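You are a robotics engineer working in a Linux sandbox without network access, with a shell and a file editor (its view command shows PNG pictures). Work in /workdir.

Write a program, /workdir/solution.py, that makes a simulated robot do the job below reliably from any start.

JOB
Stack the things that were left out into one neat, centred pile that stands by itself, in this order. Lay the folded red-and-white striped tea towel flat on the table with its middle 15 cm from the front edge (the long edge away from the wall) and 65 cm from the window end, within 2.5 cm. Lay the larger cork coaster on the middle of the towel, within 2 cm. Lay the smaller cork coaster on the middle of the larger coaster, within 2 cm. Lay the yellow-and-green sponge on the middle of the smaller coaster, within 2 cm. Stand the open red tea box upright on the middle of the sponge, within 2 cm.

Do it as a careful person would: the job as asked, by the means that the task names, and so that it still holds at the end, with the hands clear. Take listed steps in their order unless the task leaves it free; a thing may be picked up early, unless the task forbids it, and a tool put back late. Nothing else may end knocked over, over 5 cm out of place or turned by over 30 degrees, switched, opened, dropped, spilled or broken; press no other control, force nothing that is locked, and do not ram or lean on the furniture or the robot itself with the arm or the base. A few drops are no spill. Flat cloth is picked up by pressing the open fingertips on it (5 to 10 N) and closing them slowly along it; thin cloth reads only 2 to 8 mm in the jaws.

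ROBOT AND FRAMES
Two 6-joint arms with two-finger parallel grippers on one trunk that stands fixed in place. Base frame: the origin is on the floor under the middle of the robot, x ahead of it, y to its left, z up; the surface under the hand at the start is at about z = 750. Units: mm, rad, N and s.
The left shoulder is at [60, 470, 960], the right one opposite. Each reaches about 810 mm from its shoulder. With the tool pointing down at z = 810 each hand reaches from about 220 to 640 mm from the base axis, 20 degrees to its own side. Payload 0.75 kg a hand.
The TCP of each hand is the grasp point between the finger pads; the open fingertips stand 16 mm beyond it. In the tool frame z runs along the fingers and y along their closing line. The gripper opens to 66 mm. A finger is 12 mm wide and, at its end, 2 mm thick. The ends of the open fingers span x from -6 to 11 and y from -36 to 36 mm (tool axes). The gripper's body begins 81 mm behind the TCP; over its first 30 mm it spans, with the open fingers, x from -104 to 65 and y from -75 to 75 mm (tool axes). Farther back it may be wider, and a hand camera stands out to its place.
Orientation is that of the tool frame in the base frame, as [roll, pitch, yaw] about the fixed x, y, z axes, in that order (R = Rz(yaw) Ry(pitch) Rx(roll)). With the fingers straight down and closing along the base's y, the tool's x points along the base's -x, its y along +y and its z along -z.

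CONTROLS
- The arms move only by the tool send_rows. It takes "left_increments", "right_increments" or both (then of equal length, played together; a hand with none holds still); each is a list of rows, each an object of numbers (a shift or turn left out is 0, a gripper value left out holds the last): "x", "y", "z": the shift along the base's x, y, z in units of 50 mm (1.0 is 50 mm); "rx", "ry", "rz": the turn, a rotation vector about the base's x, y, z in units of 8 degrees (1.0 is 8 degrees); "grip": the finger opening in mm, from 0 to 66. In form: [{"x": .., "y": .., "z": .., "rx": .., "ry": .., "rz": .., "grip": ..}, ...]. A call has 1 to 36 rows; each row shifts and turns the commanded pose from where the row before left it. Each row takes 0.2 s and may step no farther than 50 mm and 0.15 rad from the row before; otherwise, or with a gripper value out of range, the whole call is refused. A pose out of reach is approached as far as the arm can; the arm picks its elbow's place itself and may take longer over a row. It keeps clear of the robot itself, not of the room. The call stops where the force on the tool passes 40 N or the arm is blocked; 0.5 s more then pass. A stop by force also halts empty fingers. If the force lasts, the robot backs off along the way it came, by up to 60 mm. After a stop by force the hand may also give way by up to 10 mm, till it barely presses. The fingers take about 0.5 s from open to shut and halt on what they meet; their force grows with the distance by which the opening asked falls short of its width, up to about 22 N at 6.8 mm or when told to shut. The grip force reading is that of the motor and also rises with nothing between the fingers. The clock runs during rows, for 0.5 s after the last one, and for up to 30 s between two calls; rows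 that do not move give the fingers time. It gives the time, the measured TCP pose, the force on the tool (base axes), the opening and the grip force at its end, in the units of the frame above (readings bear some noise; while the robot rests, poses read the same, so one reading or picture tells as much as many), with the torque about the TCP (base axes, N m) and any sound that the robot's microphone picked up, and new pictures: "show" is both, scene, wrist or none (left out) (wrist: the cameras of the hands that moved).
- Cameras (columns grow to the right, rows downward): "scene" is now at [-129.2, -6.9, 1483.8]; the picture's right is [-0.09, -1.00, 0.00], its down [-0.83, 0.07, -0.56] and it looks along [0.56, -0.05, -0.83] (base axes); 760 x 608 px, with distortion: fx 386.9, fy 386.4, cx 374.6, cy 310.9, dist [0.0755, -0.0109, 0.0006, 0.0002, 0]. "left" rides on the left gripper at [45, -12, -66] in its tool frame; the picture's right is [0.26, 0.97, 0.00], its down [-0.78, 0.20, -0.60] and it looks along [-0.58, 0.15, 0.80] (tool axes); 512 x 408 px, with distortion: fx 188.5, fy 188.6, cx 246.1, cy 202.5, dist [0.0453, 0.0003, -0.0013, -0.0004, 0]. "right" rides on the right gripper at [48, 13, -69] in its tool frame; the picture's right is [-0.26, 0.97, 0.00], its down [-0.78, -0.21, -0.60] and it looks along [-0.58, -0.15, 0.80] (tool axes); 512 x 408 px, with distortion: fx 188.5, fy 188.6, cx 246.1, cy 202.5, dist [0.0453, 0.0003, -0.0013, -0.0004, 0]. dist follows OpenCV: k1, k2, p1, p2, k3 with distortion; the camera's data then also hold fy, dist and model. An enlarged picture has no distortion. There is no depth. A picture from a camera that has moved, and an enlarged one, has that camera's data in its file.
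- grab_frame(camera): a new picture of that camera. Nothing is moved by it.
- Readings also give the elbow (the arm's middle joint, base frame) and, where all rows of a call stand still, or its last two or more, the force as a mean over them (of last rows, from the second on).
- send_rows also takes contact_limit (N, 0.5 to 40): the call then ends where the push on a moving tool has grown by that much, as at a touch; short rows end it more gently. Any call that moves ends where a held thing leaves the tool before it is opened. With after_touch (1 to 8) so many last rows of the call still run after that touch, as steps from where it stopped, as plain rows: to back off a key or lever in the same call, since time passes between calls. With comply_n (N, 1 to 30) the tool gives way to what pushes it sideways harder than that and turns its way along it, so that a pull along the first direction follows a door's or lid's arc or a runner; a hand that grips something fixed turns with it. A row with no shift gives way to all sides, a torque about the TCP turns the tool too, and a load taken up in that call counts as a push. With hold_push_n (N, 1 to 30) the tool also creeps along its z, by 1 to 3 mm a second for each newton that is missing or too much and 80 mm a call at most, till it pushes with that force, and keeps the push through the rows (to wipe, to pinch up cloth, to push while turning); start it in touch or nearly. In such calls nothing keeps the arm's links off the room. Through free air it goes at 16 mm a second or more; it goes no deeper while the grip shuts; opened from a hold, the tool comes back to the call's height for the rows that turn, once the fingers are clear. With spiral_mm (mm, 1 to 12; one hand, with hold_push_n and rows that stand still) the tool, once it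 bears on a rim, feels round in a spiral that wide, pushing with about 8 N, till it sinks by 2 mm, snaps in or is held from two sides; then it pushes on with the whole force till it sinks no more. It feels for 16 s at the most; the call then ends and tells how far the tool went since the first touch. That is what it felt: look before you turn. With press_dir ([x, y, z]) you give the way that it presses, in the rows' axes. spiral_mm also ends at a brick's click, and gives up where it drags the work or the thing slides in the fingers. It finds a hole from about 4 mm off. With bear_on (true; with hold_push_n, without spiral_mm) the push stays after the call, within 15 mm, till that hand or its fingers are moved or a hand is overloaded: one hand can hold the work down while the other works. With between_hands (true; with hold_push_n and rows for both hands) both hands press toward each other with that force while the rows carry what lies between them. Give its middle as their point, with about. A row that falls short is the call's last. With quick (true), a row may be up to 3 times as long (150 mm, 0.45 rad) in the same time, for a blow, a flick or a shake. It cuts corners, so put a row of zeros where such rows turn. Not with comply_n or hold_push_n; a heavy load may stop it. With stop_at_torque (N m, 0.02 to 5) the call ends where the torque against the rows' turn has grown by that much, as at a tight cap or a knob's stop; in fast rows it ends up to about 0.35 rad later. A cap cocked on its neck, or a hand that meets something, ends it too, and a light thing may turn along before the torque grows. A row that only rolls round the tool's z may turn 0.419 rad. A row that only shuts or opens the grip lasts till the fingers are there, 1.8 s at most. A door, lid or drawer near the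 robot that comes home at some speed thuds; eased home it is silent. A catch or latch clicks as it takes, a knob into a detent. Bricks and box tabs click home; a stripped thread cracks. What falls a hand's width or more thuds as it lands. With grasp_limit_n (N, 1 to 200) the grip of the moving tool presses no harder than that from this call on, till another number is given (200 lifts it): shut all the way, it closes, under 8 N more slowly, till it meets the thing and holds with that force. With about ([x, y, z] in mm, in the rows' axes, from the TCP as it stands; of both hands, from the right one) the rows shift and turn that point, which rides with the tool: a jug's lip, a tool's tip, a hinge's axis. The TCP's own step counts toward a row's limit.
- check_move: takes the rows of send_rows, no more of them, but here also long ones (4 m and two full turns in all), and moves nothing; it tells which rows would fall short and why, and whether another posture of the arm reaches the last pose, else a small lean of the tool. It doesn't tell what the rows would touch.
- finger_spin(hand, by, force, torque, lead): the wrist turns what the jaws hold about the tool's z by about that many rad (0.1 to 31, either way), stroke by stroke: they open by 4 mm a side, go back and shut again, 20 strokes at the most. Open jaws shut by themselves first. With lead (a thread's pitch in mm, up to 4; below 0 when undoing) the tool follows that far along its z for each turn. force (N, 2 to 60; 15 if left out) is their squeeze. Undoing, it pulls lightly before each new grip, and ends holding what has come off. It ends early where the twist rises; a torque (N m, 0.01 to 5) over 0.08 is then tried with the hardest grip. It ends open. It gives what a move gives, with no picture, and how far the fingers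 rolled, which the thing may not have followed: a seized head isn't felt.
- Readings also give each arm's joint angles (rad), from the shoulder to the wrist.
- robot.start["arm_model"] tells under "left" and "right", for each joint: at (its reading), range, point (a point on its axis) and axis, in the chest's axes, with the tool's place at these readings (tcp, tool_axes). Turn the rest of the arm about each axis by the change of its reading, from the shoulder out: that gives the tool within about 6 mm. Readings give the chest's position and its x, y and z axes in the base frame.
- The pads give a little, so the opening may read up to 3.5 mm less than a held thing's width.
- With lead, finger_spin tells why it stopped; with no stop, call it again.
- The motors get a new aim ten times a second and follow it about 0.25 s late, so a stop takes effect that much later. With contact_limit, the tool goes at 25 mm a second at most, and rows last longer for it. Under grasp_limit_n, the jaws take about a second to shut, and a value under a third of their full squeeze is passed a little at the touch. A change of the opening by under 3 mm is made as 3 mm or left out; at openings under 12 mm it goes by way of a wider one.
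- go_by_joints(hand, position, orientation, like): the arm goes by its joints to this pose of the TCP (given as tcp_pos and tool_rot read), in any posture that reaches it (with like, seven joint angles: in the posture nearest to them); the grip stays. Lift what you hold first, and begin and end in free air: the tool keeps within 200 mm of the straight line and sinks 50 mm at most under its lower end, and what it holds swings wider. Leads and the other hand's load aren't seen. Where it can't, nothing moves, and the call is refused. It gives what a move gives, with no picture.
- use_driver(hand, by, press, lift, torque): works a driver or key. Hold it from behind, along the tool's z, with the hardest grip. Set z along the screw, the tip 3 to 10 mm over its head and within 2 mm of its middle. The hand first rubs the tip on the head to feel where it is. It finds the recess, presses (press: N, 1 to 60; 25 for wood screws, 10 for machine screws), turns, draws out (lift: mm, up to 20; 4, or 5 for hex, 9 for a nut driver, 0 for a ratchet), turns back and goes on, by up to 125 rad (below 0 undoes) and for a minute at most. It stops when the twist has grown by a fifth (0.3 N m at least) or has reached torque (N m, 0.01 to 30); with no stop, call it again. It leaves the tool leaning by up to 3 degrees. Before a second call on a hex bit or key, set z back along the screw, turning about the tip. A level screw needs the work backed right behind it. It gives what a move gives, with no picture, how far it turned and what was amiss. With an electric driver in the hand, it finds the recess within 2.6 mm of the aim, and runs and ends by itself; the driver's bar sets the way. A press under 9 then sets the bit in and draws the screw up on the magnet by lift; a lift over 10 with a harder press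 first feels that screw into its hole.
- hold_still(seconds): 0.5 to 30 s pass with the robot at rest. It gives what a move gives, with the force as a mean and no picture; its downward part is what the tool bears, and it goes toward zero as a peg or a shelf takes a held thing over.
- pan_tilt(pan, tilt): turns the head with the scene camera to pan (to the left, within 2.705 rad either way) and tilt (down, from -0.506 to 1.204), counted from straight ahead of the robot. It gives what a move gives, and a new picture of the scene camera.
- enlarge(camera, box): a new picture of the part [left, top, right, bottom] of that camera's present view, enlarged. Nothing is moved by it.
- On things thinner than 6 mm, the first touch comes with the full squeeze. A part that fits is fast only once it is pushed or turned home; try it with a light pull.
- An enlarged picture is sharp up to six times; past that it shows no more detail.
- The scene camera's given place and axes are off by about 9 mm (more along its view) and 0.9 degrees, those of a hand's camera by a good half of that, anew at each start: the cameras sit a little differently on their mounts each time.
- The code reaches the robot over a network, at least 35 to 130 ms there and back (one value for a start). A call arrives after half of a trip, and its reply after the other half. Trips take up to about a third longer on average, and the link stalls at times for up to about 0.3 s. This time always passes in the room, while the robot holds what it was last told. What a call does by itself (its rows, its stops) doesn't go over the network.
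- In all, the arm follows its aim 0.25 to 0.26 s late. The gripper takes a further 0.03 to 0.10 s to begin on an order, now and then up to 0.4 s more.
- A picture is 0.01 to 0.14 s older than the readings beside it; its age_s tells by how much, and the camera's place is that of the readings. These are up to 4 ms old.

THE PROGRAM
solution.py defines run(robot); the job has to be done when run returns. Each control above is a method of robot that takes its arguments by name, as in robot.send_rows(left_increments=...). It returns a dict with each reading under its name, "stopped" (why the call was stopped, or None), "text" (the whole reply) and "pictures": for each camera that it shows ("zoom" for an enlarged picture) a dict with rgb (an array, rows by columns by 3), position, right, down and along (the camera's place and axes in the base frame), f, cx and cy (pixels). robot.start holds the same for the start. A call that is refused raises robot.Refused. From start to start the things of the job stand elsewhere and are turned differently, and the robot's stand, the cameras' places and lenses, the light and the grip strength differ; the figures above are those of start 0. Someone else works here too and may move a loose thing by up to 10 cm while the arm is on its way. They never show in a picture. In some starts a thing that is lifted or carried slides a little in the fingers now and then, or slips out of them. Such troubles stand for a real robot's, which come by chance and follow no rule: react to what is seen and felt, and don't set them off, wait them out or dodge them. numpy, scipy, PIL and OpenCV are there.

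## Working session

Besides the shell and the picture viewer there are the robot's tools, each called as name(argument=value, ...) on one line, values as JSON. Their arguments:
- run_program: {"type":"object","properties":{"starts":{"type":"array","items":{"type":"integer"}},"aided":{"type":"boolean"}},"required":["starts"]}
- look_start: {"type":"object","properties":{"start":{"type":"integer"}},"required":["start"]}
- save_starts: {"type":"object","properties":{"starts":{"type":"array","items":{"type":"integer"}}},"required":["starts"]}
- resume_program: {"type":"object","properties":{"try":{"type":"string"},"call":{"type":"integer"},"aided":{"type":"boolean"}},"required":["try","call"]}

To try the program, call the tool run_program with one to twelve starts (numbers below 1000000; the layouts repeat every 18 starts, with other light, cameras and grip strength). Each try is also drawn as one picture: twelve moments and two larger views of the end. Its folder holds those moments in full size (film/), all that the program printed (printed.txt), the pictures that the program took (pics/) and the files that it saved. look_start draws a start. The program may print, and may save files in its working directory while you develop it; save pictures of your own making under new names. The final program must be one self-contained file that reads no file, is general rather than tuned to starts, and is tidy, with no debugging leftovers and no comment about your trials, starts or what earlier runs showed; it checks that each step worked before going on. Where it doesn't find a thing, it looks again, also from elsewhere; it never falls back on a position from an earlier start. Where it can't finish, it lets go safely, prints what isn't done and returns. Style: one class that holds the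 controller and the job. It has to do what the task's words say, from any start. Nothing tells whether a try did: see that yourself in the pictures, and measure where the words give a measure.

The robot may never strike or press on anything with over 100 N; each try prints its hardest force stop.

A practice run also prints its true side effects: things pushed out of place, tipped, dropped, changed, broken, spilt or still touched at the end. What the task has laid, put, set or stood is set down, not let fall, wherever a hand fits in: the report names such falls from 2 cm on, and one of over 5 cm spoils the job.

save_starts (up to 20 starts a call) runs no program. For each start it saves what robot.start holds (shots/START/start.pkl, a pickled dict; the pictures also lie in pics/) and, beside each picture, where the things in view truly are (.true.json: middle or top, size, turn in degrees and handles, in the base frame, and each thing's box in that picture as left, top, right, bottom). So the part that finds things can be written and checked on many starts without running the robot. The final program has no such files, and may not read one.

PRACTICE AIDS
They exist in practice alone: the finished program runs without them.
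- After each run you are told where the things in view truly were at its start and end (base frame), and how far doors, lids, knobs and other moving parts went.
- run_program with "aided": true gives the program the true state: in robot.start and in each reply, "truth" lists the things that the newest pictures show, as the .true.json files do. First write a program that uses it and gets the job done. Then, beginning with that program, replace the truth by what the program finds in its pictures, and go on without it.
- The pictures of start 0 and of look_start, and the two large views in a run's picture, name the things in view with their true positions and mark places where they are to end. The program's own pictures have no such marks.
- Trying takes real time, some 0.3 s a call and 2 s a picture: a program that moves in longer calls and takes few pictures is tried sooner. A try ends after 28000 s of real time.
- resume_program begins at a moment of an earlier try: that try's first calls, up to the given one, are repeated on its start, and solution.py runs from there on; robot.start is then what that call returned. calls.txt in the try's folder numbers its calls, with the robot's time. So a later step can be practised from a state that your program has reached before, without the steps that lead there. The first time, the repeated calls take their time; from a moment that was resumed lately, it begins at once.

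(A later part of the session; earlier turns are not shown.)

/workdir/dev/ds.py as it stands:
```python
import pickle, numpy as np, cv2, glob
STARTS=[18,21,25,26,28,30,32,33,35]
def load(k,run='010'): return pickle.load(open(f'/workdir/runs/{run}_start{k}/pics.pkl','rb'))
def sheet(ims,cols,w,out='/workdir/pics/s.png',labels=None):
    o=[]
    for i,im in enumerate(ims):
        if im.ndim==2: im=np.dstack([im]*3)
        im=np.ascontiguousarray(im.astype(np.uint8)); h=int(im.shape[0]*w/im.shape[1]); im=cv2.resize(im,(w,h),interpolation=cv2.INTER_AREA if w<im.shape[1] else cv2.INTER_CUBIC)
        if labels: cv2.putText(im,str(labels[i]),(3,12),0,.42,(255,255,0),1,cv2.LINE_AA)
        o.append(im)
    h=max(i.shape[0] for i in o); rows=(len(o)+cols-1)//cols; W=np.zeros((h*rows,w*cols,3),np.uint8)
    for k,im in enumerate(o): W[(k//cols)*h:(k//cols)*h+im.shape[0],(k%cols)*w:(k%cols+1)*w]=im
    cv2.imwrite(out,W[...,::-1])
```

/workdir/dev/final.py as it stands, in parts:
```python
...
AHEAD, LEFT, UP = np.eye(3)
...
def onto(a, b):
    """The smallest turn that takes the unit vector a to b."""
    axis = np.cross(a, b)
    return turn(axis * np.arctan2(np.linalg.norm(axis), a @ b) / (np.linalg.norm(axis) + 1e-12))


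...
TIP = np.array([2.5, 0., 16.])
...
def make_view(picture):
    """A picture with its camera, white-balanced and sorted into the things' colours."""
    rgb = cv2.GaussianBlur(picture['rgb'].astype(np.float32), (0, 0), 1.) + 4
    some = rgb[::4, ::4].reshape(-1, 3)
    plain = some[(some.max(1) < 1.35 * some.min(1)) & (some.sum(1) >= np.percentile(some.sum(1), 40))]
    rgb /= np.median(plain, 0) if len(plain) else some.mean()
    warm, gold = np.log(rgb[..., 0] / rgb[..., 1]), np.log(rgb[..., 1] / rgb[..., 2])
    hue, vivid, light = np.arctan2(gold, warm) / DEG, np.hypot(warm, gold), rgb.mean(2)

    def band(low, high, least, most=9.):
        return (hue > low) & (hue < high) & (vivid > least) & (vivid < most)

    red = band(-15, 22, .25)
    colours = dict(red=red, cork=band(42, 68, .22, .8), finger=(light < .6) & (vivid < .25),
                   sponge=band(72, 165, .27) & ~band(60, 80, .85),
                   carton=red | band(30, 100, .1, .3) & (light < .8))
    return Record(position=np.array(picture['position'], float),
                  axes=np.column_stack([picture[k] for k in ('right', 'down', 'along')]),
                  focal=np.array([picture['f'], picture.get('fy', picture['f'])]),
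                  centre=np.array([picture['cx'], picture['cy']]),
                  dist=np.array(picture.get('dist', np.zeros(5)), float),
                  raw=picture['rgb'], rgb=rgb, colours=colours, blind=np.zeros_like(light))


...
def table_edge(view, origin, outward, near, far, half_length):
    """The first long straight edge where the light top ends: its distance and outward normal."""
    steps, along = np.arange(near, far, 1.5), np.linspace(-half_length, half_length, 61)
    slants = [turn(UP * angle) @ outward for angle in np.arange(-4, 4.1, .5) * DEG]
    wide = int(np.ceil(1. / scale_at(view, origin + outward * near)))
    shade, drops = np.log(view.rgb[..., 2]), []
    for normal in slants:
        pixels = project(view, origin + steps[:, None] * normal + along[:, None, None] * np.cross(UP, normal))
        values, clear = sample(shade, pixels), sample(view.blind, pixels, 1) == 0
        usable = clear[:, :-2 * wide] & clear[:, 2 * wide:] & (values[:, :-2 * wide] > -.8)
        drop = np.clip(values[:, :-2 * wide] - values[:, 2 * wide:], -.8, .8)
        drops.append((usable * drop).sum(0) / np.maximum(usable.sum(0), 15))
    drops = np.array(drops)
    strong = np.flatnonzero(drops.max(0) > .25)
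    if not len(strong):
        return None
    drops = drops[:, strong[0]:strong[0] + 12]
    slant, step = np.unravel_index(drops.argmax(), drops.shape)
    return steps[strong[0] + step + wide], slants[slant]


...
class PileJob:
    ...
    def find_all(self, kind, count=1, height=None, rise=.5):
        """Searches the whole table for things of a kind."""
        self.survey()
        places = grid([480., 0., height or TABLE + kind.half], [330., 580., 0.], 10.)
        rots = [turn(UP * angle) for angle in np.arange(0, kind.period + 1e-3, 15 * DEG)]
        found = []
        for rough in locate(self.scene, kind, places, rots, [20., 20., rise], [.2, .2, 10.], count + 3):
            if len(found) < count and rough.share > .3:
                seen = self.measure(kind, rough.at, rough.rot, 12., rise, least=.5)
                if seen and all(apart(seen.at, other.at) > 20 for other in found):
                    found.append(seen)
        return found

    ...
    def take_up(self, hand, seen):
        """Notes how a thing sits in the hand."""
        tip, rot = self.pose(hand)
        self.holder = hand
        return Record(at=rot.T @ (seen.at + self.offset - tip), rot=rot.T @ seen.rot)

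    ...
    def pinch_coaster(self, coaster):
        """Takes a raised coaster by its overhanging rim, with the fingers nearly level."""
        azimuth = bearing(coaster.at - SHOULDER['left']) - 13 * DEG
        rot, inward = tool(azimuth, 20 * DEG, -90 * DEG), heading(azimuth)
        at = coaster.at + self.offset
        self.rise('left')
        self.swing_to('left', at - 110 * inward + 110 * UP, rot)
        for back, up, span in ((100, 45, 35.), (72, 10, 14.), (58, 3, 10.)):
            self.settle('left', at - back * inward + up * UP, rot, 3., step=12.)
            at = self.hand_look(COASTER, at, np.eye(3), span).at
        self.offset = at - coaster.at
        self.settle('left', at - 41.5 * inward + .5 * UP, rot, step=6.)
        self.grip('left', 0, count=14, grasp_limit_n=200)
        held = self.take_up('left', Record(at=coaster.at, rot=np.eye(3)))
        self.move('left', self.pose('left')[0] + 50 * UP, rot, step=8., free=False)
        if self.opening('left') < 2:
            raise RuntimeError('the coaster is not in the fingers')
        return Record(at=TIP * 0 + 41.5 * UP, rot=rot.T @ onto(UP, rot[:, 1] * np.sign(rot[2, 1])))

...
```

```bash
        self.move('left', *near_finger(roll, 6, 9), count=12, free=False)
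        self.hand_view()
        self.move('left', *near_finger(roll, 7, 18), step=3., free=False)
        seen = self.hand_look(SPONGE, top + 7 * across - SPONGE.half * UP, seen.rot, 10.)
        self.grip('left', 54, count=3)
        return self.take_up('left', Record(at=seen.at - self.offset, rot=seen.rot))

    def lay_sponge(self, sponge):
        held = self.take_sponge(sponge)
        rot, target = self.pose('left')[1], self.top()
        height = target[2] + SPONGE.half + 22
        for place in (sponge.at, np.array([target[0], sponge.at[1], 0])):
            self.carry('left', held, at_height(place, height), rot, step=12., free=False)
        self.lower('left', SPONGE, held, rot, target, UP, (22, 8, -2), 90 * DEG)
        self.grip('left', OPEN, count=3)
        self.holder = None
        self.hand_view()
        tip, rot = self.pose('left')
        self.move('left', tip + 30 * UP, rot, step=4., free=False)
        self.hand_view()
        self.park('left')
        return self.measure(SPONGE, target + SPONGE.half * UP, turn(90 * DEG * UP))

    # ------------------------------------------------------------ tea box

    def lay_box(self, box):
        along = heading(wrap(bearing(box.rot[:, 0]) - 90 * DEG, 180 * DEG) + 90 * DEG)
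        rot = tool(bearing(along), 62 * DEG)
        wall = box.at - 28 * np.cross(along, UP) + BOX.half * UP + self.offset
        self.swing_to('right', wall + 140 * UP, rot)
        self.move('right', wall + 60 * UP, rot, grip=42)
        self.settle('right', wall + 18 * UP, rot, 2.5)
        again = self.measure(BOX, box.at, box.rot, least=.25)
        if not again or apart(again.at, box.at) > 6:
            raise RuntimeError('the tea box is not where it was')
        self.move('right', wall - 22 * UP, rot, step=6., free=False)
        self.grip('right', 0, wait=7, grasp_limit_n=10)
        held = self.take_up('right', box)
        target = self.top()
        height = target[2] + BOX.half + 22
        for place in (box.at, np.array([target[0], box.at[1], 0])):
            self.carry('right', held, at_height(place, height), rot, step=12.)
            held = self.watch('right', BOX, held)
        self.lower('right', BOX, held, rot, target, UP, (22, 8, -3), bearing(self.pile[-1][1].rot[:, 0]))
        self.grip('right', 30, count=4)
        self.holder = None
        tip, rot = self.pose('right')
        self.move('right', tip + 60 * UP, rot, step=6., free=False)
        self.park('right')
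        return self.measure(BOX, target + BOX.half * UP, self.pile[-1][1].rot)

    # ------------------------------------------------------------ the job

    def let_go(self):
        for hand in SIDE:
            self.park(hand)

    def attempt(self, kind, step):
        for _ in range(3):
            try:
                seen = step()
                if seen:
                    self.pile.append((kind, seen))
                    return
                raise RuntimeError('the %s is not on the pile' % kind.name)
            except RuntimeError as trouble:
                print('Trying again:', trouble)
                self.let_go()
        raise RuntimeError('gave up on the ' + kind.name)

    def run(self):
        for hand in SIDE:
            self.park(hand)
        self.calibrate_head()
        self.attempt(TOWEL, self.lay_towel)
        coasters = sorted(self.find_all(COASTER, 2, TABLE + 80, 60.), key=lambda c: c.at[1])
        for coaster in coasters:
            self.attempt(COASTER, lambda: self.lay_coaster(coaster))
        self.attempt(SPONGE, lambda: self.lay_sponge(self.find(SPONGE)))
        self.attempt(BOX, lambda: self.lay_box(self.find(BOX)))


def run(robot):
    PileJob(robot).run()
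E
cat > dev/tail.py <<'E'


# ======== development tail (not part of the final program) ========
import pickle, traceback, time
np.set_printoptions(precision=1, suppress=True, linewidth=200)
_LOG, _VIEWS, _T = [], [], {}
def _say(*a): _LOG.append(' '.join(str(x) for x in a))
_fit, _make, _edge = fit, make_view, table_edge
def make_view(p):
    v = _make(p); v.no = len(_VIEWS); _VIEWS.append(dict(picture=p, fits=[], state=_T.get('state'), truth=_T.get('truth'), call=_T.get('n'))); return v
def fit(view, mask, parts, at, rot, *a, **k):
    r = _fit(view, mask, parts, at, rot, *a, **k); V = _VIEWS[view.no]
    V['blind'] = np.packbits(view.blind > 0); V['cam'] = (view.position, view.axes)
    V['fits'].append(dict(px=[outline(view, r.at + p @ r.rot.T)[1] for p in parts], at=r.at, rot=r.rot, at0=at, rot0=rot, support=r.support, share=r.share)); return r
def table_edge(*a):
    r = _edge(*a); _say('   edge', r and (r[0], r[1] * 100)); return r
def _brief(x):
    if isinstance(x, Record):
        if hasattr(x, 'name'): return x.name
        if hasattr(x, 'no'): return 'view%d' % x.no
        if hasattr(x, 'at'): return '<%s yaw %.0f tilt %.1f%s>' % (x.at, bearing(x.rot[:, 0]) / DEG, np.arccos(np.clip(x.rot[2, 2], -1, 1)) / DEG, ' sup %.2f sh %.2f' % (x.support, x.share) if hasattr(x, 'share') else '')
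    if isinstance(x, np.ndarray) and x.ndim == 2: return 'R'
    if isinstance(x, list): return '[' + ', '.join(_brief(y) for y in x) + ']'
    return str(x)
def _true(kind, near):
    c = [t for t in _T.get('truth') or [] if kind.name in t['name']]
    if not c: return ''
    t = min(c, key=lambda t: np.linalg.norm(np.array(t['centre']) - near)); return 'TRUE %s yaw %s tilt %s' % (t['centre'], t.get('yaw'), t.get('tilt'))
def _wrap(name):
    f = getattr(PileJob, name)
    def g(self, *a, **k):
        if name.startswith(('lay_', 'take_s', 'pinch', 'slide', 'let_go', 'lower', 'rescue')): _say('==', name, *map(_brief, a[:2]))
        try: r = f(self, *a, **k)
        except Exception as e:
            if not getattr(e, 'told', 0): _say('!!', name, repr(e)); e.told = 1
            raise
        if name in ('move', 'swing_to', 'grip'):
            h = a[0]; _say('  #%d' % _T['n'], name, h[0], self.pose(h)[0], '' if name == 'grip' else self.pose(h)[0] - a[1], 'F', np.round(self.state[h + '_wrist_force']), 'op', self.opening(h), self.state[h + '_grasp_force'], np.round(self.joints(h) / DEG).astype(int))
        elif name == 'measure': _say(' v%d measure' % (len(_VIEWS) - 1), a[0].name, 'exp', a[1], _brief(r), _true(a[0], a[1]))
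        elif name == 'hand_look': F = _VIEWS[-1]['fits'][-1]; _say(' v%d look' % (len(_VIEWS) - 1), a[0].name, 'exp', a[1], _brief(r), 'sup %.2f sh %.2f' % (F['support'], F['share']), 'skew', turn_of(self.skew['left']) / DEG, _true(a[0], a[1]))
        elif name == 'hand_view' and _VIEWS[-1]['fits']: F = _VIEWS[-1]['fits'][-1]; _say(' v%d fingers' % (len(_VIEWS) - 1), F['at'], 'sh %.2f' % F['share'])
        elif name == 'calibrate_head': _say('head', turn_of(self.head_turn) / DEG * 10, self.head_shift)
        elif name in ('find_goal', 'watch'): _say('  ', name, _brief(r), 'offset', self.offset)
        return r
    setattr(PileJob, name, g)
for _n in [n for n in vars(PileJob) if n in ('move', 'swing_to', 'grip', 'measure', 'hand_look', 'hand_view', 'calibrate_head', 'find_goal', 'watch', 'slide', 'let_go', 'lower') or n.startswith(('lay_', 'take_s', 'pinch', 'rescue'))]: _wrap(_n)
_call = PileJob.call
def _logged(self, control, **k):
    r = _call(self, control, **k); _T['n'] = _T.get('n', 0) + 1; _T['state'] = {k: v for k, v in self.state.items() if k not in ('pictures', 'text', 'truth', 'arm_model')}
    if r.get('pictures'): _T['truth'] = r.get('truth')
    if r.get('stopped'): _say('  STOP', r['stopped'], '|', r['text'][:300])
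    if 'sound' in r and r['sound']: _say('  SOUND', r['sound'])
    return r
PileJob.call = _logged
def run(robot):
    job = PileJob(robot)
    try: (EXPERIMENT if 'EXPERIMENT' in globals() else PileJob.run)(job)
    except Exception: _say(traceback.format_exc()); print(traceback.format_exc()[-400:])
    finally:
        _say('t', job.state['t']); open('log.txt', 'w').write('\n'.join(_LOG) + '\n')
        for V in _VIEWS: V['picture'] = dict(V['picture'], rgb=cv2.imencode('.png', V['picture']['rgb'])[1])
        pickle.dump(_VIEWS, open('views.pkl', 'wb'))
E
cat > dev/mk.py <<'E'
import sys
s=open('/workdir/dev/final.py').read()
if 'clean' not in sys.argv:
    s+=open('/workdir/dev/tail.py').read()
    for f in sys.argv[1:]: s+='\n'+open(f).read()
open('/workdir/solution.py','w').write(s); compile(s,'solution.py','exec')
E
cat > dev/show.py <<'E'
# python3 dev/show.py RUNDIR cols width v1 v2-v5 ...
import sys; sys.path.insert(0,'/workdir/dev')
from ds import *
def views(run):
    V=pickle.load(open(f'/workdir/runs/{run}/views.pkl','rb'))
    for v in V: v['picture']['rgb']=cv2.imdecode(v['picture']['rgb'],1)
    return V
def drawn(v):
    im=v['picture']['rgb'].copy()
    if 'blind' in v:
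        b=np.unpackbits(v['blind'])[:im.shape[0]*im.shape[1]].reshape(im.shape[:2]); cv2.drawContours(im,cv2.findContours(b,cv2.RETR_LIST,cv2.CHAIN_APPROX_NONE)[0],-1,(60,60,255),1)
    for f in v['fits']:
        for px in f['px']:
            for p in px[::2]: cv2.circle(im,tuple(np.int32(np.round(p))),1,(0,255,255),-1)
    return im
if __name__=='__main__':
    ims=[];lab=[]; cols,w=int(sys.argv[1]),int(sys.argv[2])
    for a in sys.argv[3:]:
        if '_' in a: V=views(a); r=a; continue
        for i in (range(int(a.split('-')[0]),min(int(a.split('-')[1])+1,len(V))) if '-' in a else [int(a)]):
            ims.append(drawn(V[i])); lab.append(f'{r[-8:]} v{i} '+' '.join('%.2f'%f['share'] for f in V[i]['fits']))
    sheet(ims,cols,w,labels=lab)
E
cat > dev/t4.py <<'E'
import sys,time; sys.path.insert(0,'/workdir/dev')
from ds import *; from final import *
np.set_printoptions(precision=1,suppress=True,linewidth=200)
cams=pickle.load(open('/workdir/dev/cams.pkl','rb'))
for k in STARTS:
    P=load(k); T=P[1]['truth']; v=make_view(P[1]); v.position,F=cams[k]; v.axes=F@v.axes; x0=[t for t in T if t['name']=='table'][0]['top'][0]-380
    print(k,end=' ')
    for kind,h,rise,n in((TOWEL,None,.5,1),(COASTER,830,60,2),(SPONGE,None,12,1),(BOX,None,.5,1)):
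        t0=time.time(); places=grid([480,0,h or TABLE+kind.half],[330,580,0],10.); rots=[turn(UP*a) for a in np.arange(0,kind.period+1e-3,15*DEG)]
        fs=locate(v,kind,places,rots,[20,20,rise],[.2,.2,10],n+3); tr=[np.array(t['centre']) for t in T if kind.name in t['name']]
        print(kind.name,[(int(min(np.linalg.norm(f.at-c) for c in tr)),round(float(f.share),2)) for f in fs],end=' ')
    c=np.array([t for t in T if 'towel' in t['name']][0]['centre']); foot=at_height(c,750)
    w=table_edge(v,foot+250*AHEAD,-LEFT,350,1400,280); print('\n    window',w and (foot[1]-w[0],w[1]*100),end=' ')
    for i in(6,7,9,10,13):
        p=P[i]; s=p['state']; tcp=np.array(s['left_tcp_pos']); R=Rotation.from_euler('xyz',s['left_tool_rot']).as_matrix(); u=make_view(p); u.position,u.axes=R.T@(u.position-tcp),R.T@u.axes
        seen=Record(at=np.zeros(3))
        for _ in range(2): seen=fit(u,u.colours['finger'].astype(np.float32),fingers(66,30),seen.at,np.eye(3),6.,.3,.5,gap=1.)
        print(seen.at,'%.2f'%seen.share,end=' ')
    print()
E
python3 dev/t4.py
```

```text
18 tea towel [(2, 0.58), (492, 0.34), (507, 0.32), (54, 0.31)] coaster [(19, 1.0), (21, 1.0), (331, 0.54), (377, 0.47), (290, 0.29)] sponge [(17, 1.0)] tea box [(1, 0.79), (490, 0.48), (444, 0.42), (438, 0.29)] 
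    window (np.float64(-600.5), array([  -1.7, -100. ,    0. ])) [2.7 1.8 1.9] 0.59 [2.7 1.3 1.6] 0.64 [1.9 2.8 0.1] 0.43 [-8.2 -1.1 17.1] 0.34 [2.9 1.3 1.5] 0.69 
21 tea towel [(1, 0.64), (491, 0.25), (47, 0.25), (77, 0.15)] coaster [(5, 1.0), (14, 1.0), (358, 0.73), (321, 0.7), (261, 0.24)] sponge [(5, 0.99)] tea box [(1, 0.75), (469, 0.39), (354, 0.39), (402, 0.23)] 
    window (np.float64(-600.5), array([  -0.9, -100. ,    0. ])) [ 7.2 -4.4 -6.1] 0.57 [ 7.5 -4.5 -6.5] 0.68 [ 7.5 -4.  -6.6] 0.54 [ 7.5 -4.6 -6.5] 0.44 [ 8.1 -4.5 -6.6] 0.69 
25 tea towel [(1, 0.68), (84, 0.38), (376, 0.33), (373, 0.28)] coaster [(19, 1.0), (15, 1.0), (362, 0.77), (285, 0.32)] sponge [(3, 1.0)] tea box [(0, 0.79), (320, 0.47), (409, 0.39), (499, 0.33)] 
    window (np.float64(-602.5), array([   1.7, -100. ,    0. ])) [-3.6  3.4  2.2] 0.69 [-3.6  3.3  1.5] 0.67 [-2.6  4.5  1.7] 0.46 [-2.5  3.9  1.7] 0.42 [-2.8  3.6  1.2] 0.69 
26 tea towel [(2, 0.85), (531, 0.28), (69, 0.27), (81, 0.24)] coaster [(12, 1.0), (13, 1.0), (363, 0.66), (240, 0.28), (481, 0.2)] sponge [(1, 0.97)] tea box [(1, 0.73), (457, 0.58), (305, 0.37), (544, 0.36)] 
    window (np.float64(-602.5), array([   1.7, -100. ,    0. ])) [-2.9 -2.7 10.2] 0.54 [-2.2 -2.   9.1] 0.69 [-1.2  0.2  8.4] 0.39 [-1.   0.   8.4] 0.35 [-2.2 -2.   9.2] 0.66 
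28 tea towel [(3, 0.72), (324, 0.33), (336, 0.28), (63, 0.16)] coaster [(24, 1.0), (361, 0.74), (403, 0.34), (522, 0.27), (618, 0.18)] sponge [(14, 0.9), (425, 0.28)] tea box [(0, 0.74), (318, 0.45), (500, 0.39), (462, 0.27)] 
    window (np.float64(-601.5), array([   1.7, -100. ,    0. ])) [-3.1 -0.8  6.3] 0.64 [-2.2 -0.9  6.3] 0.69 [-4.5  4.  13.5] 0.31 [-13.9  12.1  27.2] 0.27 [-2.1 -0.9  5.9] 0.69 
30 tea towel [(2, 0.65), (50, 0.31), (81, 0.23), (83, 0.21)] coaster [(18, 1.0), (17, 1.0), (365, 0.61), (351, 0.6), (447, 0.25)] sponge [(3, 0.95)] tea box [(418, 0.64), (0, 0.61), (397, 0.42), (468, 0.38)] 
    window (np.float64(-603.5), array([   1.7, -100. ,    0. ])) [6.7 1.7 0.3] 0.61 [ 7.2  1.8 -0.2] 0.66 [ 6.5  2.5 -6.2] 0.19 [-10.9  17.1  29.9] 0.12 [ 7.4  1.7 -0.6] 0.67 
32 tea towel [(2, 0.69), (341, 0.3), (304, 0.26), (82, 0.25)] coaster [(21, 1.0), (24, 1.0), (372, 0.7), (240, 0.26)] sponge [(5, 0.99)] tea box [(1, 0.72), (276, 0.45), (413, 0.37), (337, 0.29)] 
    window (np.float64(-601.5), array([   1.7, -100. ,    0. ])) [4.7 0.5 0.9] 0.66 [5.4 0.5 0.6] 0.69 [ 5.   1.8 -0.8] 0.46 [ 5.2  1.5 -0.2] 0.42 [5.6 0.1 0.4] 0.68 
33 tea towel [(13, 0.67), (52, 0.3), (666, 0.28), (58, 0.17)] coaster [(8, 1.0), (16, 1.0), (360, 0.82), (403, 0.34), (681, 0.2)] sponge [(12, 1.0)] tea box [(1, 0.79), (644, 0.43), (299, 0.42), (75, 0.36)] 
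    window (np.float64(-602.0), array([   0.9, -100. ,    0. ])) [ 6.4  4.3 14.2] 0.58 [ 6.3  4.4 14.2] 0.69 [ 7.   6.8 13.3] 0.48 [ 6.8  6.6 13.4] 0.48 [ 6.2  4.2 14.5] 0.67 
35 tea towel [(1, 0.93), (25, 0.4), (502, 0.35), (50, 0.32)] coaster [(9, 1.0), (12, 1.0), (358, 0.69), (312, 0.63), (264, 0.25)] sponge [(3, 0.92)] tea box [(1, 0.88), (492, 0.61), (459, 0.57), (334, 0.35)] 
    window (np.float64(-602.5), array([   1.7, -100. ,    0. ])) [-1.   2.6 -0.6] 0.65 [-0.8  2.5 -0.2] 0.69 [-1.   4.4 -1.5] 0.46 [-1.2  4.2 -1.8] 0.39 [-0.3  2.5 -0.9] 0.69 
```

```bash
cd /workdir; python3 - <<'E'
import sys; sys.path.insert(0,'/workdir/dev')
from ds import *; from final import *
ims=[]
for k in (28,33,18):
    P=load(k); v=make_view(P[1]); c=v.colours
    m=np.dstack([c['red']*255,c['cork']*255,c['sponge']*255]); m[c['carton']&~c['red']]+=70
    ims+=[v.raw[170:430,:620],m[170:430,:620].clip(0,255)]
sheet(ims,2,900)
E
```

```text
(no output)
```

View /workdir/pics/s.png

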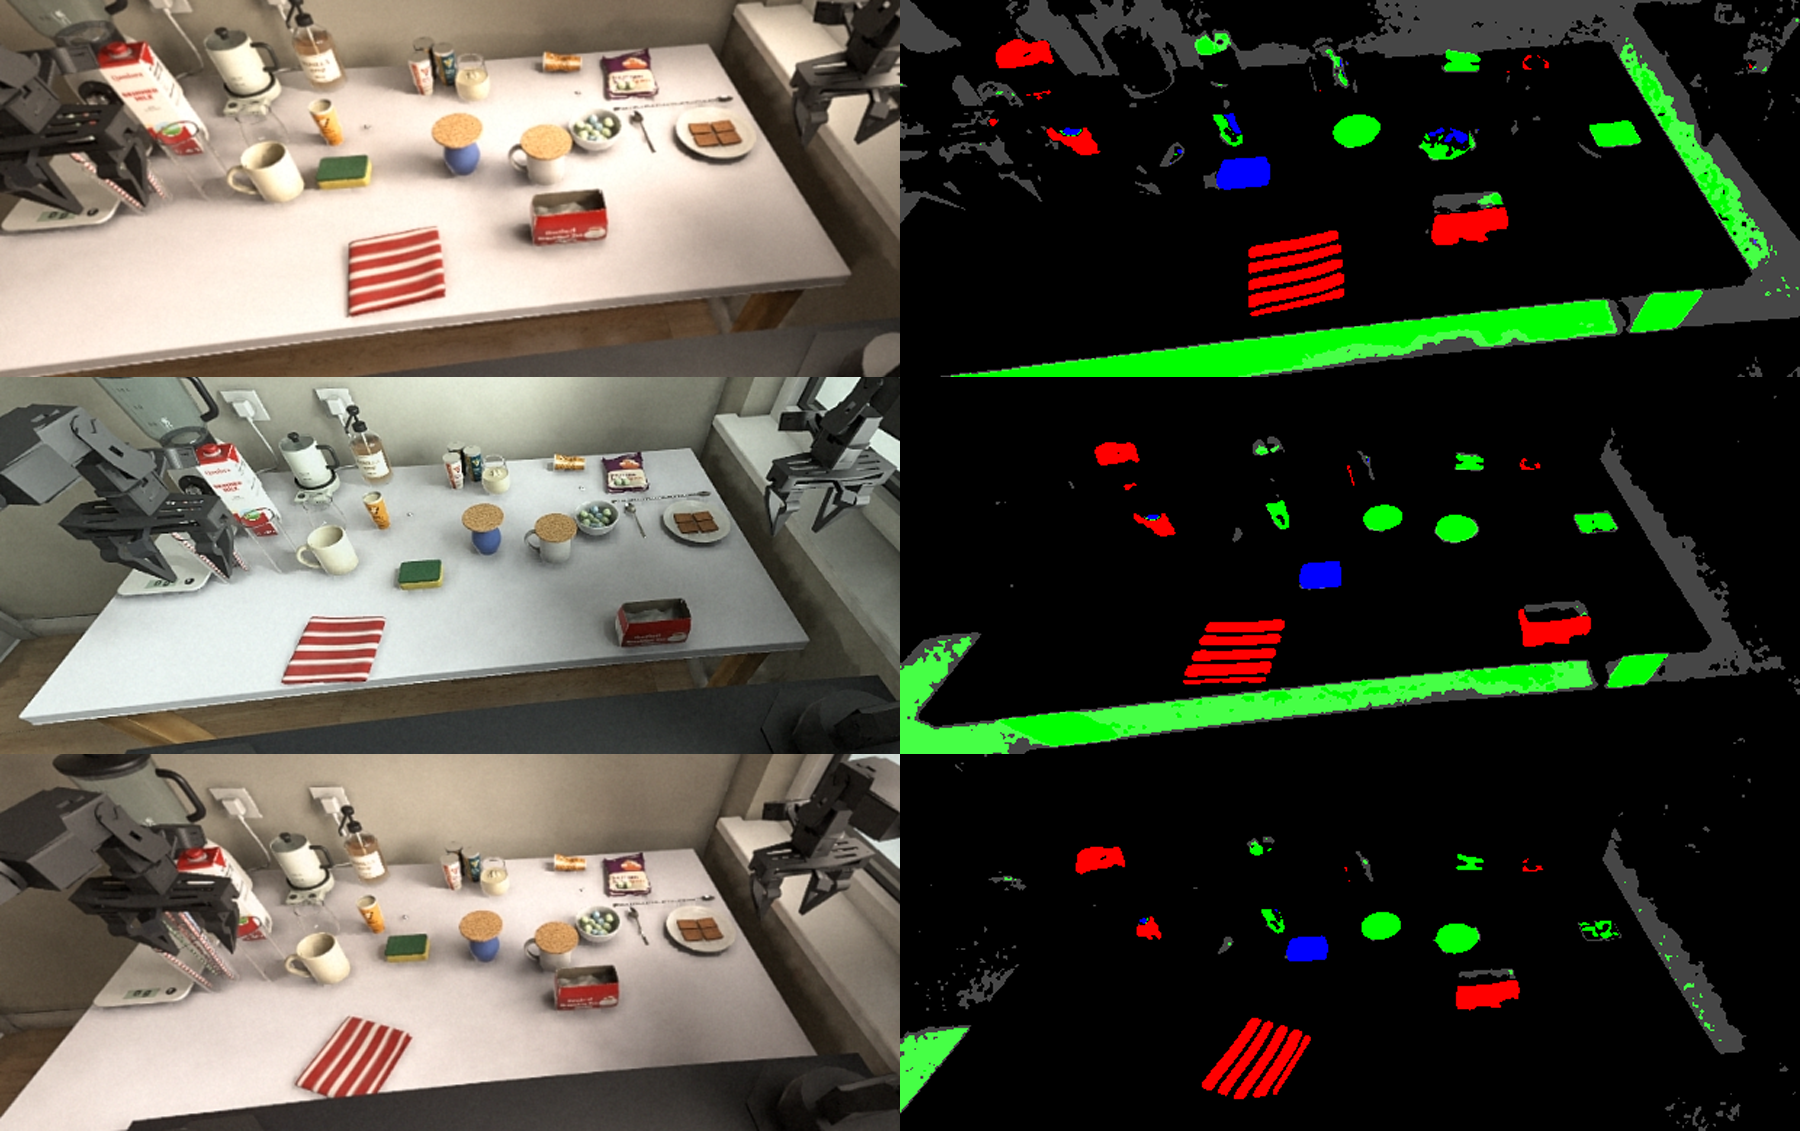

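```bash
cd /workdir; python3 - <<'E'
s=open('dev/final.py').read()
def rep(a,b):
    global s
    assert s.count(a)==1,a; s=s.replace(a,b)
rep("""    some = rgb[::4, ::4].reshape(-1, 3)
""","""    glare = np.clip((rgb[..., 0] - 200) / 40, 0, 1)
    some = rgb[::4, ::4].reshape(-1, 3)
""")
rep("""cork=band(42, 68, .22, .8), finger=(light < .6) & (vivid < .25),
                   sponge=band(72, 165, .27) & ~band(60, 80, .85),""","""cork=band(42, 68 + 14 * glare, .22, .8), finger=(light < .6) & (vivid < .25),
                   sponge=band(72 + 8 * glare, 165, .27) & ~band(60, 80, .85),""")
rep("""    shade, drops = np.log(view.rgb[..., 2]), []
""","""    shade, drops = np.ascontiguousarray(view.rgb[..., 2]), []
""")
rep("""        usable = clear[:, :-2 * wide] & clear[:, 2 * wide:] & (values[:, :-2 * wide] > -.8)
        drop = np.clip(values[:, :-2 * wide] - values[:, 2 * wide:], -.8, .8)
        drops.append((usable * drop).sum(0) / np.maximum(usable.sum(0), 15))
    drops = np.array(drops)
    strong = np.flatnonzero(drops.max(0) > .25)
""","""        usable = clear[:, :-2 * wide] & clear[:, 2 * wide:]
        drop = values[:, :-2 * wide] - values[:, 2 * wide:]
        drops.append((usable * drop).sum(0) / np.maximum(usable.sum(0), 15))
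    drops = np.array(drops)
    strong = np.flatnonzero(drops.max(0) > .13)
""")
rep("""        held = self.take_up('left', Record(at=coaster.at, rot=np.eye(3)))
""","""        self.holder = 'left'
""")
rep("Record(at=TIP * 0 + 41.5 * UP, rot=rot.T @ onto(UP, rot[:, 1] * np.sign(rot[2, 1])))","Record(at=41.5 * UP, rot=onto(UP, LEFT * np.sign(rot[2, 1])))")
rep("least=.5)\n","least=.5 if kind.period else .75)\n")
open('dev/final.py','w').write(s)
E
python3 dev/t4.py | cut -c1-230 | sed 's/np.float64//; s/\]) .*//'; python3 dev/mk.py
```

```text
18 tea towel [(2, 0.58), (492, 0.34), (507, 0.32), (54, 0.31)] coaster [(19, 1.0), (21, 1.0), (331, 0.54), (377, 0.47), (288, 0.37)] sponge [(17, 1.0)] tea box [(1, 0.79), (490, 0.48), (444, 0.42), (438, 0.29)] 
    window ((-594.5), array([   0., -100.,    0.])) [2.7 1.8 1.9] 0.59 [2.7 1.3 1.6] 0.64 [1.9 2.8 0.1] 0.43 [-8.2 -1.1 17.1] 0.34 [2.9 1.3 1.5] 0.69 
21 tea towel [(1, 0.64), (491, 0.25), (47, 0.25), (77, 0.15)] coaster [(5, 1.0), (14, 1.0), (358, 0.73), (321, 0.7), (261, 0.24)] sponge [(5, 0.99)] tea box [(1, 0.75), (469, 0.39), (354, 0.39), (402, 0.23)] 
    window ((-599.0), array([   0., -100.,    0.])) [ 7.2 -4.4 -6.1] 0.57 [ 7.5 -4.5 -6.5] 0.68 [ 7.5 -4.  -6.6] 0.54 [ 7.5 -4.6 -6.5] 0.44 [ 8.1 -4.5 -6.6] 0.69 
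25 tea towel [(1, 0.68), (84, 0.38), (376, 0.33), (373, 0.28)] coaster [(19, 1.0), (15, 1.0), (362, 0.77), (285, 0.32)] sponge [(3, 1.0)] tea box [(0, 0.79), (320, 0.47), (409, 0.39), (499, 0.33)] 
    window ((-598.0), array([   0., -100.,    0.])) [-3.6  3.4  2.2] 0.69 [-3.6  3.3  1.5] 0.67 [-2.6  4.5  1.7] 0.46 [-2.5  3.9  1.7] 0.42 [-2.8  3.6  1.2] 0.69 
26 tea towel [(2, 0.85), (531, 0.28), (69, 0.27), (81, 0.24)] coaster [(12, 1.0), (13, 1.0), (363, 0.66), (240, 0.28), (481, 0.2)] sponge [(1, 0.97)] tea box [(1, 0.73), (457, 0.58), (305, 0.37), (544, 0.36)] 
    window ((-598.0), array([   0., -100.,    0.])) [-2.9 -2.7 10.2] 0.54 [-2.2 -2.   9.1] 0.69 [-1.2  0.2  8.4] 0.39 [-1.   0.   8.4] 0.35 [-2.2 -2.   9.2] 0.66 
28 tea towel [(3, 0.72), (324, 0.33), (336, 0.28), (63, 0.16)] coaster [(15, 1.0), (20, 1.0), (361, 0.74), (403, 0.34), (522, 0.27)] sponge [(14, 0.9)] tea box [(0, 0.74), (318, 0.45), (500, 0.39), (462, 0.27)] 
    window ((-597.0), array([   0., -100.,    0.])) [-3.1 -0.8  6.3] 0.64 [-2.2 -0.9  6.3] 0.69 [-4.5  4.  13.5] 0.31 [-13.9  12.1  27.2] 0.27 [-2.1 -0.9  5.9] 0.69 
30 tea towel [(2, 0.65), (50, 0.31), (81, 0.23), (83, 0.21)] coaster [(18, 1.0), (17, 1.0), (365, 0.61), (351, 0.6), (447, 0.25)] sponge [(3, 0.95)] tea box [(418, 0.64), (0, 0.61), (397, 0.42), (468, 0.38)] 
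    window ((-597.5), array([   0., -100.,    0.])) [6.7 1.7 0.3] 0.61 [ 7.2  1.8 -0.2] 0.66 [ 6.5  2.5 -6.2] 0.19 [-10.9  17.1  29.9] 0.12 [ 7.4  1.7 -0.6] 0.67 
32 tea towel [(2, 0.69), (341, 0.3), (304, 0.26), (82, 0.25)] coaster [(21, 1.0), (24, 1.0), (372, 0.7), (240, 0.26)] sponge [(5, 0.99)] tea box [(1, 0.72), (276, 0.45), (413, 0.37), (337, 0.29)] 
    window ((-597.0), array([   0., -100.,    0.])) [4.7 0.5 0.9] 0.66 [5.4 0.5 0.6] 0.69 [ 5.   1.8 -0.8] 0.46 [ 5.2  1.5 -0.2] 0.42 [5.6 0.1 0.4] 0.68 
33 tea towel [(13, 0.67), (52, 0.3), (666, 0.28), (58, 0.17)] coaster [(8, 1.0), (16, 1.0), (360, 0.82), (403, 0.34), (681, 0.2)] sponge [(12, 1.0)] tea box [(1, 0.79), (644, 0.43), (299, 0.42), (75, 0.36)] 
    window ((-599.0), array([   0., -100.,    0.])) [ 6.4  4.3 14.2] 0.58 [ 6.3  4.4 14.2] 0.69 [ 7.   6.8 13.3] 0.48 [ 6.8  6.6 13.4] 0.48 [ 6.2  4.2 14.5] 0.67 
35 tea towel [(1, 0.93), (25, 0.4), (502, 0.35), (50, 0.32)] coaster [(9, 1.0), (12, 1.0), (358, 0.69), (312, 0.63), (264, 0.25)] sponge [(3, 0.92)] tea box [(1, 0.88), (492, 0.61), (459, 0.57), (334, 0.35)] 
    window ((-598.0), array([   0., -100.,    0.])) [-1.   2.6 -0.6] 0.65 [-0.8  2.5 -0.2] 0.69 [-1.   4.4 -1.5] 0.46 [-1.2  4.2 -1.8] 0.39 [-0.3  2.5 -0.9] 0.69 
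```

run_program(starts=[1], aided=true)

```text
start 1: the program ran to its end; ended at 52 s after 46 calls; force stops 0; side effects: none; picture: runs/011_start1/film.png
truly, at the start (base frame, mm): folded tea towel middle [327.0, 249.0, 758.0], turned -161.0 degrees; table top [630.0, 150.0, 750.0], turned -90.0 degrees; coaster middle [550.0, -100.0, 848.0], turned -90.0 degrees; coaster middle [600.0, 70.0, 853.0], turned -90.0 degrees; sponge middle [517.0, 289.0, 766.0]; tea box middle [394.0, -282.0, 789.0], turned -90.0 degrees; milk jug middle [618.0, 70.0, 800.0], turned 0.0 degrees; mug middle [560.0, -82.0, 797.0], turned 90.0 degrees; mug middle [570.0, 445.0, 797.0], turned 110.0 degrees
truly, at the end (base frame, mm): folded tea towel middle [435.0, 34.0, 758.0], turned -178.0 degrees; table top [630.0, 150.0, 750.0], turned -90.0 degrees; coaster middle [550.0, -100.0, 848.0], turned -90.0 degrees; coaster middle [600.0, 70.0, 853.0], turned -90.0 degrees; sponge middle [517.0, 289.0, 766.0]; tea box middle [394.0, -282.0, 789.0], turned -90.0 degrees; mug middle [570.0, 445.0, 797.0], turned 110.0 degrees; tall glass middle [590.0, 550.0, 825.0], turned -90.0 degrees; cocoa biscuit middle [605.0, -459.0, 761.0], turned -90.0 degrees; paper straw middle [598.0, 671.0, 858.0], turned 15.0 degrees; pint glass middle [569.0, 661.0, 825.0], turned -90.0 degrees; paper straw middle [592.0, 682.0, 858.0], turned 48.0 degrees; cocoa biscuit middle [605.0, -511.0, 761.0], turned -86.0 degrees; side plate middle [625.0, -485.0, 760.0], turned -90.0 degrees; cocoa biscuit middle [645.0, -459.0, 761.0], turned -94.0 degrees
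Trying again: a pose is out of reach
Trying again: a pose is out of reach
Trying again: a pose is out of reach
   try: (EXPERIMENT if 'EXPERIMENT' in globals() else PileJob.run)(job)
         ~~~~~~~~~~~~~~~~~~~~~~~~~~~~~~~~~~~~~~~~~~~~~~~~~~~~~~~~~~^^^^^
  File "solution.py", line 784, in run
    self.attempt(TOWEL, self.lay_towel)
    ~~~~~~~~~~~~^^^^^^^^^^^^^^^^^^^^^^^
  File "solution.py", line 778, in attempt
    raise RuntimeError('gave up on the ' + kind.name)
RuntimeError: gave up on the tea towel
```

```bash
cd /workdir; head -60 runs/011_start1/log.txt | cut -c1-200; python3 dev/show.py 4 460 011_start1 1-12
```

```text
  #1 swing_to l [ 320.6  429.6 1054.9] [ 0.6 -0.4 -0.1] F [12. -3.  4.] op 66.0 0.1 [  9 -17 106   0  91   9]
  #2 swing_to r [ 320.6 -429.7 1054.3] [ 0.6  0.3 -0.7] F [13.  3.  6.] op 66.0 0.0 [  9 -18 106   0  91   9]
 v2 measure sponge exp [526.4 290.2 761.5] <[521.3 285.9 766.7] yaw 90 tilt 0.0 sup 1.00 sh 1.00> TRUE [517.0, 289.0, 766.0] yaw None tilt None
head [ 0.1 -6.1  0.3] [-0.  -0.  -0.7]
== lay_towel
 v4 measure tea towel exp [334.6 246.8 758.6] <[331.9 247.9 758.5] yaw 19 tilt 0.5 sup 0.70 sh 0.70> TRUE [327.0, 249.0, 758.0] yaw -161.0 tilt 0
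   edge (np.float64(848.0), array([   0., -100.,    0.]))
  #9 swing_to l [352.8 277.6 990.2] [ 0.8 -0.3  0.2] F [-11.   8.  -3.] op 66.0 0.1 [ 34  -1 101   0  80 -56]
 v5 fingers [ 2.4 -0.6 -9.4] sh 0.44
 v5 look tea towel exp [331.9 247.9 758.5] <[314.4 255.2 757.5] yaw 24 tilt 0.0> sup 0.95 sh 0.88 skew [6.1 3.  0. ] TRUE [327.0, 249.0, 758.0] yaw -161.0 tilt 0
   edge (np.float64(56.5), array([-100. ,    1.7,    0. ]))
   find_goal [425.4  49.9 750. ] offset [0. 0. 0.]
== slide tea towel <[331.9 247.9 758.5] yaw 19 tilt 0.5 sup 0.70 sh 0.70>
  #11 swing_to l [333.1 248.2 917.8] [ 1.1  0.3 -0.7] F [ 2. -1.  7.] op 66.0 0.0 [ 39   4 110   0  66   3]
  #12 move l [330.8 246.4 789.2] [-1.2 -1.5  0.2] F [ 2. -1.  6.] op 66.0 0.1 [ 39  18 119   0  42   4]
 v6 measure tea towel exp [331.9 247.9 758.5] <[333.5 248.6 758.7] yaw 20 tilt 0.5 sup 0.66 sh 0.47> TRUE [327.0, 249.0, 758.0] yaw -161.0 tilt 0
  #15 move l [428.8  47.7 763.3] [ 4.5 -0.4 -1.9] F [-9. 14. 12.] op 65.8 0.0 [49 55 55  0 69 -6]
 v7 measure tea towel exp [430.   49.5 758.5] <[430.9  54.  758.7] yaw 4 tilt 0.5 sup 0.73 sh 0.48> TRUE [425.0, 55.0, 756.0] yaw -176.0 tilt 1
  #17 move l [430.8  43.  763.7] [ 7.4 -0.7  0.4] F [ 14. -10.   6.] op 65.7 0.0 [49 55 56  0 67 -5]
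 v8 measure tea towel exp [432.9  49.2 758.7] <[432.4  49.3 758.9] yaw 5 tilt 0.5 sup 0.74 sh 0.48> TRUE [426.0, 50.0, 756.0] yaw -176.0 tilt 0
  #19 move l [432.6  39.4 763.2] [ 8.7 -4.2 -0.6] F [ 13. -11.  10.] op 65.7 0.1 [49 54 58 -1 64 -5]
 v9 measure tea towel exp [434.2  45.7 758.9] <[433.9  43.1 759.2] yaw 5 tilt 0.6 sup 0.79 sh 0.56> TRUE [428.0, 46.0, 756.0] yaw -175.0 tilt 1
  #21 move l [435.7  34.7 765.1] [ 11.6 -11.5   1.9] F [ 18. -18.   7.] op 65.4 0.1 [49 52 62  0 58 -4]
 v10 measure tea towel exp [437.1  38.4 759.2] <[437.3  36.7 759.4] yaw 5 tilt 0.6 sup 0.69 sh 0.49> TRUE [431.0, 41.0, 756.0] yaw -175.0 tilt 0
  #23 move l [435.2  31.2 925.9] [ -0.6  -3.5 -34.1] F [-15.  18.  -6.] op 66.0 0.0 [50 43 46  0 82 -4]
  #24 move l [436.9  29.5 926.4] [  1.8  -1.7 -33.6] F [-17.  20.  -6.] op 66.0 0.1 [50 45 44  0 84 -4]
  #25 swing_to l [ 320.2  428.  1055. ] [ 0.2 -2.   0. ] F [12. -4.  4.] op 66.0 0.0 [  9 -18 106   0  91   9]
 v11 measure tea towel exp [425.4  49.9 758.5] <[438.9  35.4 758.5] yaw 5 tilt 0.4 sup 0.67 sh 0.67> TRUE [434.0, 37.0, 758.0] yaw -175.0 tilt 0
== slide tea towel <[438.9  35.4 758.5] yaw 5 tilt 0.4 sup 0.67 sh 0.67>
  #27 swing_to l [438.8  35.6 918.4] [-0.   0.2 -0.1] F [-14.  16.  -4.] op 66.0 0.0 [ 49  58  19   0 103   6]
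  #28 move l [438.5  37.3 787.3] [-0.4  1.9 -1.7] F [ 3. -5.  4.] op 66.0 0.1 [49 58 45  0 77  6]
 v12 measure tea towel exp [438.9  35.4 758.5] <[440.2  35.9 758.8] yaw 5 tilt 0.4 sup 0.71 sh 0.48> TRUE [434.0, 37.0, 758.0] yaw -175.0 tilt 0
  #31 move l [432.1  44.6 764.8] [ 5.7 -5.8  0.4] F [ 11. -14.  -1.] op 65.9 0.1 [49 54 57  0 66  2]
 v13 measure tea towel exp [431.2  44.1 758.5] <[432.3  41.  758.6] yaw 2 tilt 0.4 sup 0.71 sh 0.47> TRUE [426.0, 46.0, 757.0] yaw -178.0 tilt 0
  #33 move l [434.3  43.1 764.7] [  9.1 -10.4  -0.1] F [  7. -10.   9.] op 65.9 0.1 [49 52 62  1 60  1]
 v14 measure tea towel exp [434.5  39.5 758.6] <[433.2  39.8 758.8] yaw 3 tilt 0.4 sup 0.72 sh 0.49> TRUE [427.0, 44.0, 757.0] yaw -177.0 tilt 0
  #35 move l [438.3  39.7 765.4] [ 11.8 -13.5   0.7] F [ 14. -16.   8.] op 66.0 0.1 [48 49 67  1 53  1]
 v15 measure tea towel exp [437.3  36.4 758.8] <[437.1  35.2 758.9] yaw 3 tilt 0.5 sup 0.72 sh 0.49> TRUE [431.0, 40.0, 756.0] yaw -178.0 tilt 0
  #37 move l [440.   39.3 766. ] [ 13.3 -15.2   0.6] F [ 15. -18.   9.] op 65.8 0.0 [48 47 73  1 45  1]
 v16 measure tea towel exp [438.7  34.7 758.9] <[438.4  33.3 759. ] yaw 3 tilt 0.5 sup 0.72 sh 0.49> TRUE [432.0, 38.0, 756.0] yaw -178.0 tilt 0
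  #39 move l [440.5  41.  927.2] [  0.6   1.7 -32.8] F [-1. -1. -8.] op 66.0 0.1 [48 35 63  1 67  1]
  #40 move l [439.9  42.9 927.2] [ -0.7   1.9 -32.8] F [ 0. -0. -9.] op 66.0 0.0 [48 34 64  1 66  1]
  #41 swing_to l [ 320.8  430.7 1055.4] [0.8 0.7 0.4] F [12. -2.  4.] op 66.0 0.0 [  9 -18 106   0  91   8]
 v17 measure tea towel exp [425.4  49.9 758.5] <[441.3  30.3 758.6] yaw 3 tilt 0.3 sup 0.62 sh 0.62> TRUE [435.0, 34.0, 758.0] yaw -178.0 tilt 0
== slide tea towel <[441.3  30.3 758.6] yaw 3 tilt 0.3 sup 0.62 sh 0.62>
!! swing_to RuntimeError('a pose is out of reach')
== let_go
== lay_towel
 v19 measure tea towel exp [441.7  31.8 758.5] <[441.3  30.4 758.6] yaw 3 tilt 0.4 sup 0.62 sh 0.62> TRUE [435.0, 34.0, 758.0] yaw -178.0 tilt 0
== slide tea towel <[441.3  30.4 758.6] yaw 3 tilt 0.4 sup 0.62 sh 0.62>
!! swing_to RuntimeError('a pose is out of reach')
== let_go
== lay_towel
 v21 measure tea towel exp [441.7  31.8 758.5] <[441.3  30.3 758.6] yaw 3 tilt 0.4 sup 0.62 sh 0.62> TRUE [435.0, 34.0, 758.0] yaw -178.0 tilt 0
== slide tea towel <[441.3  30.3 758.6] yaw 3 tilt 0.4 sup 0.62 sh 0.62>
!! swing_to RuntimeError('a pose is out of reach')
== let_go
Traceback (most recent call last):
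  File "solution.py", line 850, in run
    try: (EXPERIMENT if 'EXPERIMENT' in globals() else PileJob.run)(job)
```

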